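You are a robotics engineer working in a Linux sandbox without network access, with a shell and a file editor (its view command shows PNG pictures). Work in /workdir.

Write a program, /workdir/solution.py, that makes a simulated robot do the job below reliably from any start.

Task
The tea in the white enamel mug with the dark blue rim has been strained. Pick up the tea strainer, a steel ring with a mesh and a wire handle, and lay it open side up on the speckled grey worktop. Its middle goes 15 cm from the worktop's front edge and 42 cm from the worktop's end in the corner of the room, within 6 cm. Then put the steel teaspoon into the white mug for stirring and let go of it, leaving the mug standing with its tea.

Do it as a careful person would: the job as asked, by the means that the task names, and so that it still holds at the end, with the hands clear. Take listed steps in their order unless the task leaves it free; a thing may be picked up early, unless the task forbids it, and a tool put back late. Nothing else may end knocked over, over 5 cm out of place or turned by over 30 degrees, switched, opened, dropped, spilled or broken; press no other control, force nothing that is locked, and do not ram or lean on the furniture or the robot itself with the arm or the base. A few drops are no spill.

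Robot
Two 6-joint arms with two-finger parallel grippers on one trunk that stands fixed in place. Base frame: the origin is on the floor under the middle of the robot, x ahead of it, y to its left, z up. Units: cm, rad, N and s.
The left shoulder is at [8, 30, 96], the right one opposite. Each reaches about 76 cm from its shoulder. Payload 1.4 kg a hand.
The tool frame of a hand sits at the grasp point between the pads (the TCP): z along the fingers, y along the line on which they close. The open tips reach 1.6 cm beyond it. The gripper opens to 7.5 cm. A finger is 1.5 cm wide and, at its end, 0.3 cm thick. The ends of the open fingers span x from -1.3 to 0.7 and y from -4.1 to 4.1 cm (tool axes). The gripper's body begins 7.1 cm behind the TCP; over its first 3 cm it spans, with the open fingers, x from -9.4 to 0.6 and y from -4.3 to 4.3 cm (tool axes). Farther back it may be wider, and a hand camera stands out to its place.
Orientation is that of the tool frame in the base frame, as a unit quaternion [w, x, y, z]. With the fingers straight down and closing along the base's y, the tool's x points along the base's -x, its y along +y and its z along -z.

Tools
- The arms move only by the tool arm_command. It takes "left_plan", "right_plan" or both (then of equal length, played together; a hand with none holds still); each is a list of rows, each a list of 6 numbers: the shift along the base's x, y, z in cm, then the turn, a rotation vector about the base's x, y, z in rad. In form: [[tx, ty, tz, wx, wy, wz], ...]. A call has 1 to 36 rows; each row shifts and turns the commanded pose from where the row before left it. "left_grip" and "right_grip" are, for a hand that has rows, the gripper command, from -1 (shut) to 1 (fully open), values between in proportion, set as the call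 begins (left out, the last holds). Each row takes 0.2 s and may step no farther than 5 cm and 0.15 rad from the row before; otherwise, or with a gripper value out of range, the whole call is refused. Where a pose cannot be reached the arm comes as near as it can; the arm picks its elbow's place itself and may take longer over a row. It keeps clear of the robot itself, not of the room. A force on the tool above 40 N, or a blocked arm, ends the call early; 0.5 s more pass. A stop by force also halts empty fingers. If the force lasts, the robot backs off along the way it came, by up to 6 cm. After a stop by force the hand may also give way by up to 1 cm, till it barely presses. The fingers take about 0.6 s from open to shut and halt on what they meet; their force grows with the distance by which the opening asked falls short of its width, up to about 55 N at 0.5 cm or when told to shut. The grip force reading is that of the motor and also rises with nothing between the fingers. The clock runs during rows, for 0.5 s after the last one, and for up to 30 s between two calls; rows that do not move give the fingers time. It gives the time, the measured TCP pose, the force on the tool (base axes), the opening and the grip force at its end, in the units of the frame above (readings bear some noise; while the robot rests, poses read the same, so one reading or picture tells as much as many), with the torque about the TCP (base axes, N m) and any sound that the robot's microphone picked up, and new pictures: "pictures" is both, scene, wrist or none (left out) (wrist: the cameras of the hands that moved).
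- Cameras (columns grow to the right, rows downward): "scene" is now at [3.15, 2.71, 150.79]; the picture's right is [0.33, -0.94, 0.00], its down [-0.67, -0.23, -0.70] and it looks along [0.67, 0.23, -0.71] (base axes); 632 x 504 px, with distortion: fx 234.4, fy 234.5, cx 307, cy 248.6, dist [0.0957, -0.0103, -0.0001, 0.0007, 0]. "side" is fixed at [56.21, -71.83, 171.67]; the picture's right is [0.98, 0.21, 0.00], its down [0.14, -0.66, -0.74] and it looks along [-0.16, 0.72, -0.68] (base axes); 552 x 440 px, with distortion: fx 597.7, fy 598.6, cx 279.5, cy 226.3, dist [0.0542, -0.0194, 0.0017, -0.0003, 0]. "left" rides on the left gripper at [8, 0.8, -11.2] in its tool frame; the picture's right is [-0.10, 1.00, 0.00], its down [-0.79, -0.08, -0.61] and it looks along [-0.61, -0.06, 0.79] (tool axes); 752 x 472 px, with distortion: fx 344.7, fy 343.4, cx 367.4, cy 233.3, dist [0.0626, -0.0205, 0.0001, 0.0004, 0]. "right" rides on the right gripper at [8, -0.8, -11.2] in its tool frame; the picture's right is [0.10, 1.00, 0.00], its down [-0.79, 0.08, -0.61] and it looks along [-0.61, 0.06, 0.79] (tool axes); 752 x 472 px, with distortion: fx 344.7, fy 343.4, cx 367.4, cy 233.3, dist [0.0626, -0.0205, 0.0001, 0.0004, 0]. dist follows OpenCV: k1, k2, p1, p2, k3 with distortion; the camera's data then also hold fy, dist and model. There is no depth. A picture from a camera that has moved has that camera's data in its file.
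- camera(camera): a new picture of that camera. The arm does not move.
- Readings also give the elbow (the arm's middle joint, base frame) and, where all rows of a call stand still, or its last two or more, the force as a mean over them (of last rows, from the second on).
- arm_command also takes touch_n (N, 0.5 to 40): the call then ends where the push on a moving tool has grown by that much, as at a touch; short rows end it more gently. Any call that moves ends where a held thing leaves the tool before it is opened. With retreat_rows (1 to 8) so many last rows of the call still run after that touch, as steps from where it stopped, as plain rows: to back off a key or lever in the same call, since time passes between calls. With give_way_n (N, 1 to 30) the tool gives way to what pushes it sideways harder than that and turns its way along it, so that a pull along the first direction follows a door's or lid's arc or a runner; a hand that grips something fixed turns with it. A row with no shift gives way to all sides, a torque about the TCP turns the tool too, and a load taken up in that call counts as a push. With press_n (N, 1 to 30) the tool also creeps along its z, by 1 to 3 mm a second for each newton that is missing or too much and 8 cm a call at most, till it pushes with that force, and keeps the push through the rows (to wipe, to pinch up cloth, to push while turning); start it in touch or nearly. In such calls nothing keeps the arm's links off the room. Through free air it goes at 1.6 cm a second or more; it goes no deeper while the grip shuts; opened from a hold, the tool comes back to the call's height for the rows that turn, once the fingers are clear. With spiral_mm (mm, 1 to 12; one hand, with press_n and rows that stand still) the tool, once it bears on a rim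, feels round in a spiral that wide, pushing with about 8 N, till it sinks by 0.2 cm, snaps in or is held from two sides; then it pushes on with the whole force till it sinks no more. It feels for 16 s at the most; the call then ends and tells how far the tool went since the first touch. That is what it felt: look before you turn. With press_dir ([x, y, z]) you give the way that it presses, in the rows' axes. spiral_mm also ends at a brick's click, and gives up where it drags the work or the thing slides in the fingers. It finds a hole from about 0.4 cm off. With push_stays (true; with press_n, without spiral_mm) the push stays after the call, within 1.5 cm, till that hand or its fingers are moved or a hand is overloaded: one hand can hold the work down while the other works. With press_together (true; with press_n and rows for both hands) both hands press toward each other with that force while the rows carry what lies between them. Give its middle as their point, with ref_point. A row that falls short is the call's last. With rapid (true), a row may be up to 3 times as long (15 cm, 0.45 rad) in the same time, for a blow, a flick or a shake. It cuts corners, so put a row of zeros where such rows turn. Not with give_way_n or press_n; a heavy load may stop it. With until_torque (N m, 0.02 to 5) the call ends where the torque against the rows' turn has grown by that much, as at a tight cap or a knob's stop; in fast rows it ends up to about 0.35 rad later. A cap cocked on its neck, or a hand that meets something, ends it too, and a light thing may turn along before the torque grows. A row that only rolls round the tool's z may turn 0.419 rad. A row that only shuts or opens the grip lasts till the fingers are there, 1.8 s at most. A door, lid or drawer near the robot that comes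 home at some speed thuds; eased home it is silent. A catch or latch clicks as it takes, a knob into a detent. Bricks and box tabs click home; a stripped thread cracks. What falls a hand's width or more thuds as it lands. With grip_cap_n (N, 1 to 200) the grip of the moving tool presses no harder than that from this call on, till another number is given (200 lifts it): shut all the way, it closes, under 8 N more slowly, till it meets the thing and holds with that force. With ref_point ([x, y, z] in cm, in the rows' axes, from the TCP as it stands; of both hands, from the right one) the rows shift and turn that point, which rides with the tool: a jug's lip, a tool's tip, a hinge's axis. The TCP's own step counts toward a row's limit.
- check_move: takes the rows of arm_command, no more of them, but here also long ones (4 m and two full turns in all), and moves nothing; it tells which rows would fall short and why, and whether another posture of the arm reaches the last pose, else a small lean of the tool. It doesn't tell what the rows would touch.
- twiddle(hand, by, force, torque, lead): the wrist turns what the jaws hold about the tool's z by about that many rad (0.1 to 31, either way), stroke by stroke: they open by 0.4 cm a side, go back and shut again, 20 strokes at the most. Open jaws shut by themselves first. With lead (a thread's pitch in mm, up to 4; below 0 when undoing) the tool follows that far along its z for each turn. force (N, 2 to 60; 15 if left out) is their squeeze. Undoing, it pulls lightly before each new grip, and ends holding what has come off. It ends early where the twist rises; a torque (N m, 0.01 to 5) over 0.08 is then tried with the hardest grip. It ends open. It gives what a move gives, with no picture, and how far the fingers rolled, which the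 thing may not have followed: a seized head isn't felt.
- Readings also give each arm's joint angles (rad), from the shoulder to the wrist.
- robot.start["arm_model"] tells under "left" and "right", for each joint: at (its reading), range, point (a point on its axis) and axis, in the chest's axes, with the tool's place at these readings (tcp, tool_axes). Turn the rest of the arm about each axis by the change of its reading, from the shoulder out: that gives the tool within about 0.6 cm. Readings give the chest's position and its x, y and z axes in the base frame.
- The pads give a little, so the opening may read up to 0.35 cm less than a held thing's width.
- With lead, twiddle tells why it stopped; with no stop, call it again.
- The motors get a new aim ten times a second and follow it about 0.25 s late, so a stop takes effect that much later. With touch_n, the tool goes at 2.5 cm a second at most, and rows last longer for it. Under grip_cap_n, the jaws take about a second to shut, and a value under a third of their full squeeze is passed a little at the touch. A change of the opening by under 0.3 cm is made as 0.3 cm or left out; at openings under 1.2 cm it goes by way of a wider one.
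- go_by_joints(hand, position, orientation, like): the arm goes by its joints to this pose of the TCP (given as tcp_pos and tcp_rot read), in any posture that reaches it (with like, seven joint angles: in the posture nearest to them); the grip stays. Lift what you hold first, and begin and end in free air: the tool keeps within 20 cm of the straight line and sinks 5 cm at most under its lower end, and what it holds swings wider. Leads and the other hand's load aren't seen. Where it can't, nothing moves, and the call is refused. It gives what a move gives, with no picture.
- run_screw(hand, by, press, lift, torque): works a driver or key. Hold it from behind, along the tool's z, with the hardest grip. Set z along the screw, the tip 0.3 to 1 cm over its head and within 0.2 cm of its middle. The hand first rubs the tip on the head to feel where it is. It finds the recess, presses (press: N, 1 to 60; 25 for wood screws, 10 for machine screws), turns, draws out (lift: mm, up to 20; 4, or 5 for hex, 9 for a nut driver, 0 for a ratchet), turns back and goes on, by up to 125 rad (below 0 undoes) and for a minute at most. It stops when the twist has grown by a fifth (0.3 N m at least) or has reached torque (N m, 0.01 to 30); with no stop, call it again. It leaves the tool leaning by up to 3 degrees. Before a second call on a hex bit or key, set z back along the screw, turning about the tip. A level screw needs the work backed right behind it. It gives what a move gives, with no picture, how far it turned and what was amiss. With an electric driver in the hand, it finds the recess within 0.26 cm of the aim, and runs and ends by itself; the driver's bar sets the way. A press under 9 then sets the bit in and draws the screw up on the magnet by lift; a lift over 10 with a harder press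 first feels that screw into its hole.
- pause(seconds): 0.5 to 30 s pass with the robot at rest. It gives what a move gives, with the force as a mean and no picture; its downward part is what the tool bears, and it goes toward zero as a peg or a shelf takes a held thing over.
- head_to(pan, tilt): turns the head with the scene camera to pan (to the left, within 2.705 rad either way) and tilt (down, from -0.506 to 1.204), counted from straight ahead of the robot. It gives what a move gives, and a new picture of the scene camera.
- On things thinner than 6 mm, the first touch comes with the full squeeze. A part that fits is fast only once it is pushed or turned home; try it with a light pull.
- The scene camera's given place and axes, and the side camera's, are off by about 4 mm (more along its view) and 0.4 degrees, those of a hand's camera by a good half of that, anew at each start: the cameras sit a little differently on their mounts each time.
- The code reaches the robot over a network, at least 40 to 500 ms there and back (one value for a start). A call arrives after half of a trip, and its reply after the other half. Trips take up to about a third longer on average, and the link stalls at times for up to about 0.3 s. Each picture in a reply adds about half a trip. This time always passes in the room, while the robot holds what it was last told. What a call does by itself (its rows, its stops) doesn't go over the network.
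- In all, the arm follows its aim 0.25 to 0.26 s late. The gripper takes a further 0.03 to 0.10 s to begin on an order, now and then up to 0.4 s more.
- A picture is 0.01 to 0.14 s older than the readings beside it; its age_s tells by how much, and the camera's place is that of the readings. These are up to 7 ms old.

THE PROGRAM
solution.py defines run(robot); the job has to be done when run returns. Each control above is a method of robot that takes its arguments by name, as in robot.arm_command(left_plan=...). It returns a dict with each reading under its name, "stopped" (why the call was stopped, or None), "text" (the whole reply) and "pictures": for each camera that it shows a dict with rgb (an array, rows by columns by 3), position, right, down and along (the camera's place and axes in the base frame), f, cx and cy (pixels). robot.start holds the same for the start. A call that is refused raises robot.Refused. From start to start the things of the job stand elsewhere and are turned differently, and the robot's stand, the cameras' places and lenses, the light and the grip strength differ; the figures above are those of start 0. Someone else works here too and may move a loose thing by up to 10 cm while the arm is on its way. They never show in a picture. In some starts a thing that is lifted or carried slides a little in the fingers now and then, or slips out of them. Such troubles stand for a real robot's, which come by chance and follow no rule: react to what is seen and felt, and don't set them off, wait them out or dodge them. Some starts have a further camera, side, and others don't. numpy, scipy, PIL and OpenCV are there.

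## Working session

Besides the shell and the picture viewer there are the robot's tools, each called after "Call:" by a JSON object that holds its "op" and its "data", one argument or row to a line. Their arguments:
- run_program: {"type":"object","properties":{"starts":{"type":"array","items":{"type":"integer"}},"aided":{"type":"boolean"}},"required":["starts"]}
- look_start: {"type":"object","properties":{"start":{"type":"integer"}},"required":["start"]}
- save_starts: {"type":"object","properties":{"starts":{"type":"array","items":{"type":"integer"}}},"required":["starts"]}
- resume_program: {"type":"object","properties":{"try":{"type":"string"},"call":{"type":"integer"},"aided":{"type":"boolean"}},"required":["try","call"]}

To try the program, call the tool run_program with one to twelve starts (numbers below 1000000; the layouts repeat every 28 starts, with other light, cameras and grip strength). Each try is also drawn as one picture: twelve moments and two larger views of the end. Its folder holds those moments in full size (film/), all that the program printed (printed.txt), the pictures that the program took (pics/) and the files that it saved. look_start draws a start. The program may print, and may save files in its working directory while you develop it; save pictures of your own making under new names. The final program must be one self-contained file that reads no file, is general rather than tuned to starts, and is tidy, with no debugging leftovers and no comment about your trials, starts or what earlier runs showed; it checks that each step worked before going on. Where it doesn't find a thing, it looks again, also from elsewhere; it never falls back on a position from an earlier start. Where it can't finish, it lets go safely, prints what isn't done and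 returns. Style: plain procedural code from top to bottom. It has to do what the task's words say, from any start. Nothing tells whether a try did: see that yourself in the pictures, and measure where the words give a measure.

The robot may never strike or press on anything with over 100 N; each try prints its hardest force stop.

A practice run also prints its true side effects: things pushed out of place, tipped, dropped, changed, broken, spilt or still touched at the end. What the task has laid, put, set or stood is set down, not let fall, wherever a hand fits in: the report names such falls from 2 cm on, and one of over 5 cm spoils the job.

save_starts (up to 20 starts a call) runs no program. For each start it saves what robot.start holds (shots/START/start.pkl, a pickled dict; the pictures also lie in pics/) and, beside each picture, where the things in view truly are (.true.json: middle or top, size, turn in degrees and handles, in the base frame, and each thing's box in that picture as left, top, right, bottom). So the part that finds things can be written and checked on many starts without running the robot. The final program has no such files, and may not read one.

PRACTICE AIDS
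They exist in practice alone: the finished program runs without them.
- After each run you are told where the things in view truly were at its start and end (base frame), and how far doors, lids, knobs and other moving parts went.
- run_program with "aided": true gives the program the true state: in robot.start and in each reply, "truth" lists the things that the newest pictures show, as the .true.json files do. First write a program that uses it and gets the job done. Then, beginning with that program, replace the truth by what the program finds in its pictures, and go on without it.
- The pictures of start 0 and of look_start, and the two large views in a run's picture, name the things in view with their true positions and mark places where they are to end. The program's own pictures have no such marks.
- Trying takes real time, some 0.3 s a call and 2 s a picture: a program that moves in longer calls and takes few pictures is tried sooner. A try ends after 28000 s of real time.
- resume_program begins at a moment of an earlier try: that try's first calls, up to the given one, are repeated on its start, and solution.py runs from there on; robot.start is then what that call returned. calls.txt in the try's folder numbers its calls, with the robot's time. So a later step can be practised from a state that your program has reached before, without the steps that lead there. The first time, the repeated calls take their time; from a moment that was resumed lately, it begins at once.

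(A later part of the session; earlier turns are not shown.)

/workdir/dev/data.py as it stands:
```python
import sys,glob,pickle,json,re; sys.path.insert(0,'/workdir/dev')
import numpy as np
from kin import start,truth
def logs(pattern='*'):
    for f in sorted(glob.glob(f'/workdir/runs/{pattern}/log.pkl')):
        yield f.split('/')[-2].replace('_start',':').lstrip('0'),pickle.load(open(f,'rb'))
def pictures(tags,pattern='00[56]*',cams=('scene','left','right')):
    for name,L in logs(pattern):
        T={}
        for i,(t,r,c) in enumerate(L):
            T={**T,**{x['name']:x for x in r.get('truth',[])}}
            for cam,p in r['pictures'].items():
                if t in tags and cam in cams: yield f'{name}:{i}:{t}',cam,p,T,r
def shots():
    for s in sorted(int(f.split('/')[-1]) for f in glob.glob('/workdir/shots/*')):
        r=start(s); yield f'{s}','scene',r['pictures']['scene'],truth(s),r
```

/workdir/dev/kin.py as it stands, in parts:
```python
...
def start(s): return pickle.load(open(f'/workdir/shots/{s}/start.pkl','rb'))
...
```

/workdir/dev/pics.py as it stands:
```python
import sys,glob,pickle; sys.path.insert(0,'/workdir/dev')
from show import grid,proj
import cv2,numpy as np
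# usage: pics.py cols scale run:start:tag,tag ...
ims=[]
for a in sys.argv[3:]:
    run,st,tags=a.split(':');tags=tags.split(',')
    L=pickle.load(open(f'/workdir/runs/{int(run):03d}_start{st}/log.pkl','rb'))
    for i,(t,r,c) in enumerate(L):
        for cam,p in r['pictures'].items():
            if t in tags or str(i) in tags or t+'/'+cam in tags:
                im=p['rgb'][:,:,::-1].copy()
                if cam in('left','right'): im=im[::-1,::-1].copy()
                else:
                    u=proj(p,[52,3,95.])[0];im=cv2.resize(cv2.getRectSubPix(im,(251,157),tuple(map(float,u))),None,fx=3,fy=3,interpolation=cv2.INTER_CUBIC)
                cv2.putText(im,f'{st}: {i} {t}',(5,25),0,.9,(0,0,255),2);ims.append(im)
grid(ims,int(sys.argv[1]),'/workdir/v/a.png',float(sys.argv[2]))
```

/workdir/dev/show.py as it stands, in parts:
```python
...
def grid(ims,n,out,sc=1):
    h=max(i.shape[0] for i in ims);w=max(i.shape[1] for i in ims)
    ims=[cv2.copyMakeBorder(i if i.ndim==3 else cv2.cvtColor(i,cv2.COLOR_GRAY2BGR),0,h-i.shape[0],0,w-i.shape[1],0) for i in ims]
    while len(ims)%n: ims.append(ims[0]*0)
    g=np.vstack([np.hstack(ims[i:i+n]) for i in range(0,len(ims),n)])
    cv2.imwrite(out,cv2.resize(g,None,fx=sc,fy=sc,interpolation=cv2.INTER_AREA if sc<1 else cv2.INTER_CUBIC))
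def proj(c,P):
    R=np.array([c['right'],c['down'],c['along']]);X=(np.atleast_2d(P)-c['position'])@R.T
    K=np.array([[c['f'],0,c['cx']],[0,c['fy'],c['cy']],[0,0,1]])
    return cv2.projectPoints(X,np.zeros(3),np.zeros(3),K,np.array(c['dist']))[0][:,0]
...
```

```bash
cd /workdir/dev && python3 pics.py 3 0.55 17:12:over/right,over/left 17:15:over/right,over/left 17:20:over/right,over/left 17:25:over/right,over/left 17:39:over/right,over/left 17:42:over/right,over/left 17:45:over/right,over/left 17:54:over/right,over/left 16:10:over/right,over/left; cat aid.py
```

```text
import sys
NOTES=sys.stdout
def note(*a):
    def f(x):
        if isinstance(x,(tuple,list,np.ndarray)): return '['+' '.join(f(y) for y in x)+']'
        return f'{x:.2f}'.rstrip('0').rstrip('.') if isinstance(x,(float,np.floating)) else str(x)
    print(*[f(x) for x in a],file=NOTES,flush=True)

def true_world(job,T,strainer=False):
    e=lambda t:np.array([np.cos(np.radians(t['yaw'])),np.sin(np.radians(t['yaw']))])
    m=T['enamel mug'];b=T['mug'];top=T['store unit worktop']['top']
    mug=np.array(m['centre'][:2])-1.6*e(m);bl=np.array(b['centre'][:2])-1.9*e(b)
    X,Y=np.indices(MAP_SHAPE)*MAP_STEP+MAP_CORNER[:,None,None]
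    disc=lambda c,r: np.hypot(X-c[0],Y-c[1])-r
    mid=np.minimum.reduce([disc(bl,3.9),disc(bl+5*e(b),1.2),disc(bl+6.7*e(b),1)])
    hd=np.minimum(disc(mug+5.2*e(m),1),disc(mug+6.6*e(m),1))
    low=outside_corner(Y-(top[1]-14),top[0]-23.5-X)
    job["strainer room"]=[];job["spoon room"]=[];job.update(front=top[0]-30,end=top[1]+70,mug=shift(*mug,WORKTOP)@turn("z",m["yaw"]),clutter=[(9.5,mid),(7.3,hd),(1.,low),(22,top[0]+6-X)])
    if strainer:
        s=T['tea strainer'];c=np.array(s['centre'][:2])
        job['clutter'].append((4.5,np.minimum.reduce([disc(c+4.7*e(s),3.5)]+[disc(c-k*e(s),1) for k in range(9)])))
def true_spoon(T):
    t=T['teaspoon'];return shift(t['centre'][0],t['centre'][1],WORKTOP)@turn('z',t['yaw'])
def true_strainer(T):
    t=T['tea strainer'];return shift(*t['centre'])@turn('z',t['yaw'])@turn('y',-t['tilt'])@shift(4.4,0,0.85)@turn('y',-13.)
def dev(a,b):
    d=np.linalg.inv(a)@b;return np.r_[d[:3,3],np.degrees(Rotation.from_matrix(d[:3,:3]).as_rotvec())].round(1)
def state(job,hand,tag):
    thing,hold=job['hold']
    r=job['reply'];T=job['robot'].T;t=T.get('teaspoon' if thing['name']=='spoon' else 'tea strainer')
    a=[' ',len(job['robot'].log)-1,tag,'open',r[hand+'_opening'],'Fz',r[hand+'_force'][2]]
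    if t:
        P=tool_pose(job,hand)@np.linalg.inv(hold)
        a+=['true',t['centre'],t['yaw'],t['tilt'],'off',(t['centre']-at(np.linalg.inv(job[hand]['error'])@P,[0,0,.7] if thing['name']=='spoon' else [-4.48,0,.16])).round(1)]
        if thing['name']=='spoon' and t['centre'][2]>96:
            d=np.array(t['centre'])-t['handles'][0];tip=t['centre']+7*d/np.linalg.norm(d)
            m=T['enamel mug'];y=np.radians(m['yaw']);m=np.array([m['centre'][0]-1.6*np.cos(y),m['centre'][1]-1.6*np.sin(y),WORKTOP])
            a+=['TIP',(tip-m).round(1),'err',(tip-m-(at(np.linalg.inv(job[hand]['error'])@P,SPOON_TIP)-job['mug'][:3,3])).round(1)]
    note(*a)
```

View /workdir/v/a.png

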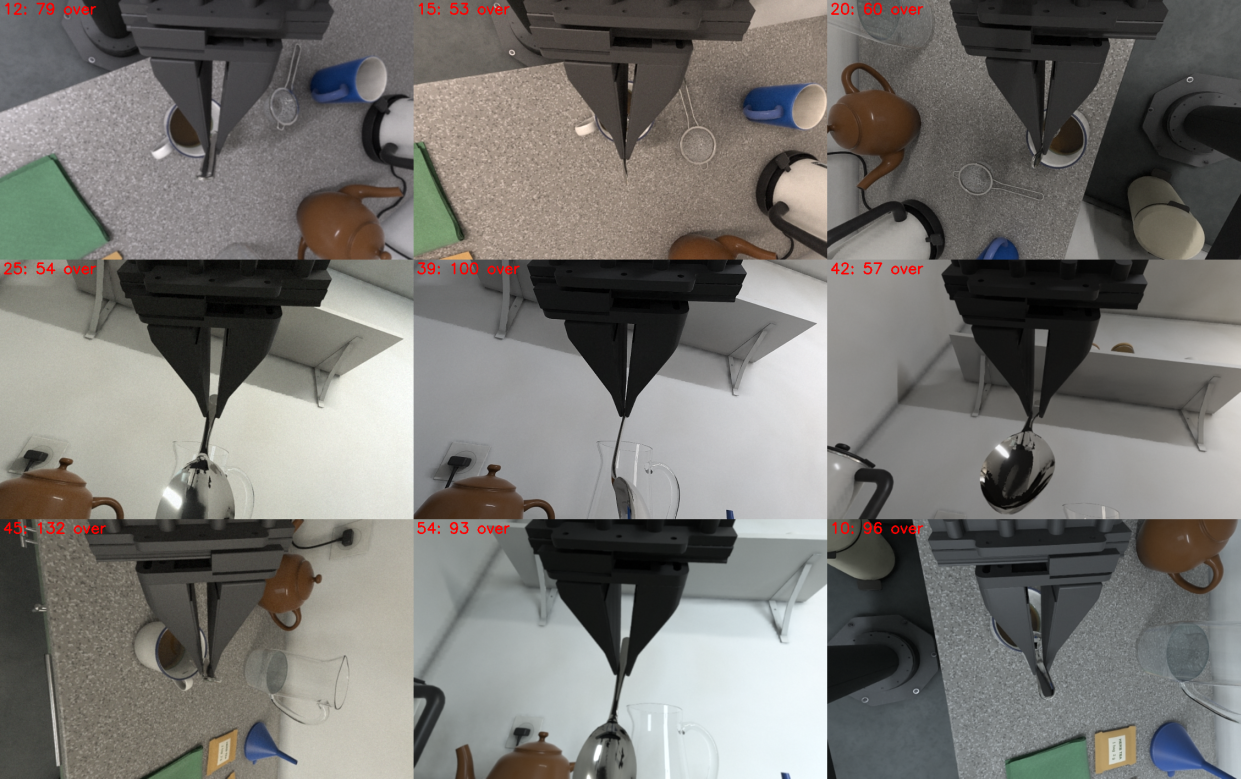

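```bash
cd /workdir/dev && cat > t22.py <<'E'
from lib import *
from show import proj
ims=[]
for name,cam,p,T,r in pictures(['over'],sys.argv[1],('scene',)):
    m=T['enamel mug']['centre'];u=proj(p,[m[0],m[1]+1.6,103.])[0]
    im=cv2.resize(cv2.getRectSubPix(p['rgb'][:,:,::-1].copy(),(100,100),tuple(map(float,u))),None,fx=3,fy=3,interpolation=cv2.INTER_CUBIC)
    cv2.putText(im,name,(5,15),0,.5,(0,0,255),1);ims.append(im)
grid(ims[-16:],4,'/workdir/v/a.png',1.0)
E
python3 t22.py '01[567]*'
```

```text
(no output)
```

View /workdir/v/a.png

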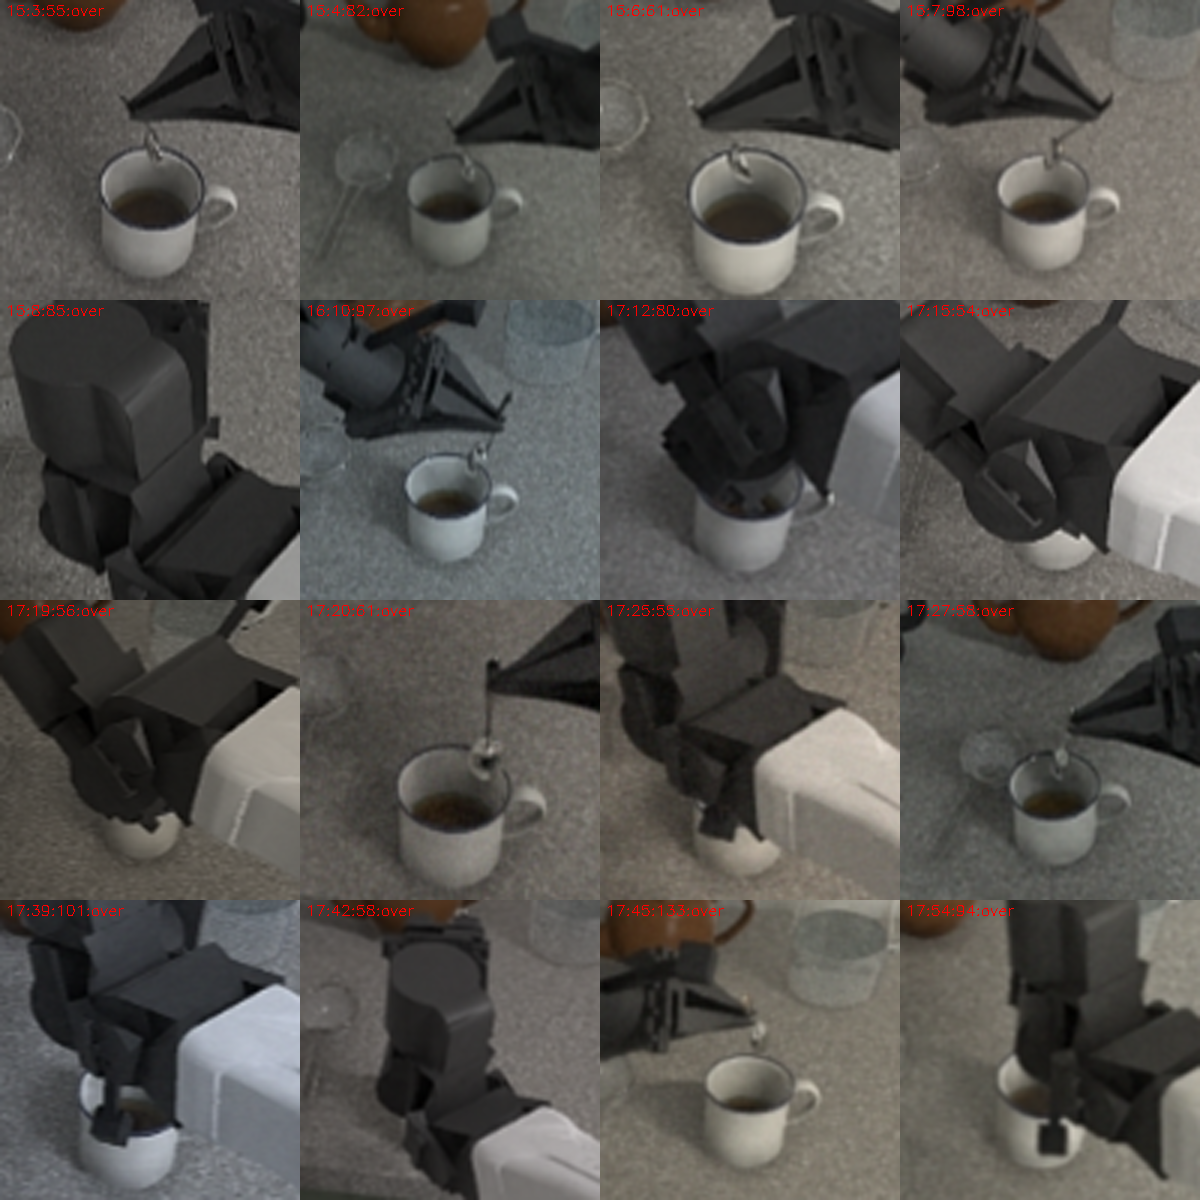

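```bash
cd /workdir/dev && cat > t23.py <<'E'
from lib import *
for f in sorted(glob.glob('/workdir/runs/0[01]*/notes.txt')):
    txt=open(f).read()
    for m in re.finditer(r'(\d+) over open (\S+) .*TIP \[(.*)\] err \[(.*)\]',txt):
        pre=txt[:m.start()]
        pl=re.findall(r'spoon plan \[(\w+) \[([^]]*)\]',pre);dp=re.findall(r'dip \[([^]]*)\]',pre);er=re.findall(r'error \[([^]]*)\]',pre);sh=re.findall(r'shut open .* true \[.*\] \S+ (\S+) off',pre)
        e=np.array(m[4].split(),float)
        print(f.split('/')[-2][1:].replace('_start',':'),pl[-1] if pl else '',dp[-1].split()[:3] if dp else '','op',m[2],'tilt',sh[-1],'E',er[-1],'| err',m[4],'|',round(np.hypot(*e[:2]),1))
E
python3 t23.py | tr -d "'(),[]"
```

```text
12:14  180 58 0 op 0.61 tilt 1 E 0.87 0.03 -0.62 | err -0.8 -1.6 0.6 | 1.8
12:17  345 52 255 op 0.55 tilt 17 E 1.69 -1.05 -0.77 | err -0 -1.3 2 | 1.3
12:2  195 66 0 op 0.68 tilt 6 E 0.79 -0.27 -0.75 | err -2.2 0.7 0.5 | 2.3
12:22  60 52 270 op 0.74 tilt 5 E -0.12 0.07 0.14 | err 0.7 0.1 -0.8 | 0.7
12:4  15 66 90 op 0.71 tilt 1 E 0.8 0.37 1.82 | err 0.4 -1.9 -0.9 | 1.9
14:24  195 52 0 op 0.68 tilt 19 E -0.11 -0.08 0.23 | err 0 -1.6 -1 | 1.6
15:17  345 52 255 op 0.61 tilt 13 E 0.71 -0.26 -0.94 | err 0.3 -1 1.5 | 1.0
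15:23  45 58 255 op 0.7 tilt 4 E -0.74 -1.61 -0.45 | err -0.3 -0.1 -1.2 | 0.3
15:26  225 52 0 op 0.73 tilt 1 E 0.26 -0.2 0.25 | err 0.9 0.3 -1.1 | 0.9
15:3  345 66 60 op 0.68 tilt 1 E 0.28 1.33 0.68 | err -0 -0.6 0.4 | 0.6
15:4  15 66 90 op 0.65 tilt 5 E 0.33 0.41 1.93 | err 0.2 -1.8 -1.3 | 1.8
15:6  330 66 45 op 0.66 tilt 11 E 1.02 -0.74 -0.22 | err 0.2 0.1 -0.1 | 0.2
15:7  60 66 330 op 0.67 tilt 9 E 0.12 -0.83 0.26 | err -0.2 -0.6 0.5 | 0.6
15:8  180 66 0 op 0.67 tilt 3 E -0.41 0.38 0.39 | err 0.1 -0.8 -0.6 | 0.8
16:10 left -2.8 0 25 60 66 330 op 0.59 tilt 178 E 0.61 -1.09 -0.43 | err -0.2 -2.4 -0.1 | 2.4
17:12 right -3.8 0 45 60 66 270 op 0.57 tilt 1 E 0.45 1.94 0.2 | err 0.6 0.5 1.8 | 0.8
17:15 right -3.8 0 30 105 66 300 op 0.07 tilt 23 E -0.39 -0.13 -0.1 | err -1 -1 -1.1 | 1.4
17:19 right -3.8 0 45 60 66 270 op 0.7 tilt 1 E -0.1 -0.25 0.58 | err -0.8 -0.2 0.6 | 0.8
17:20 right -3.8 0 45 30 66 105 op 0.1 tilt 83 E 0.63 0.09 1.01 | err -0.4 -2.6 -0.9 | 2.6
17:25 right -2.8 180 30 165 52 0 op 0.66 tilt 1 E -0.43 -0.12 0.79 | err 0.5 -0.7 -0.1 | 0.9
17:27 right -3.8 0 40 30 66 105 op 0.72 tilt 3 E -0.27 -0.24 -0.26 | err -0.4 -0.1 -0.4 | 0.4
17:39 right -3.8 180 25 165 52 0 op 0.13 tilt 91 E 0.32 -1.06 -0.04 | err -1 -1.8 0.4 | 2.1
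17:42 right -2.8 180 35 180 58 0 op 0.62 tilt 2 E 0.18 -0.45 -0.69 | err -1 -0.3 0.9 | 1.0
17:45 left -3.8 0 50 345 52 255 op 0.55 tilt 18 E 1.57 -1.23 -0.85 | err -1.7 -1.2 2.6 | 2.1
17:54 right -2.8 180 15 180 66 0 op 0.64 tilt 6 E -0.62 0.45 0.38 | err 0.7 0.4 -0.6 | 0.8
```

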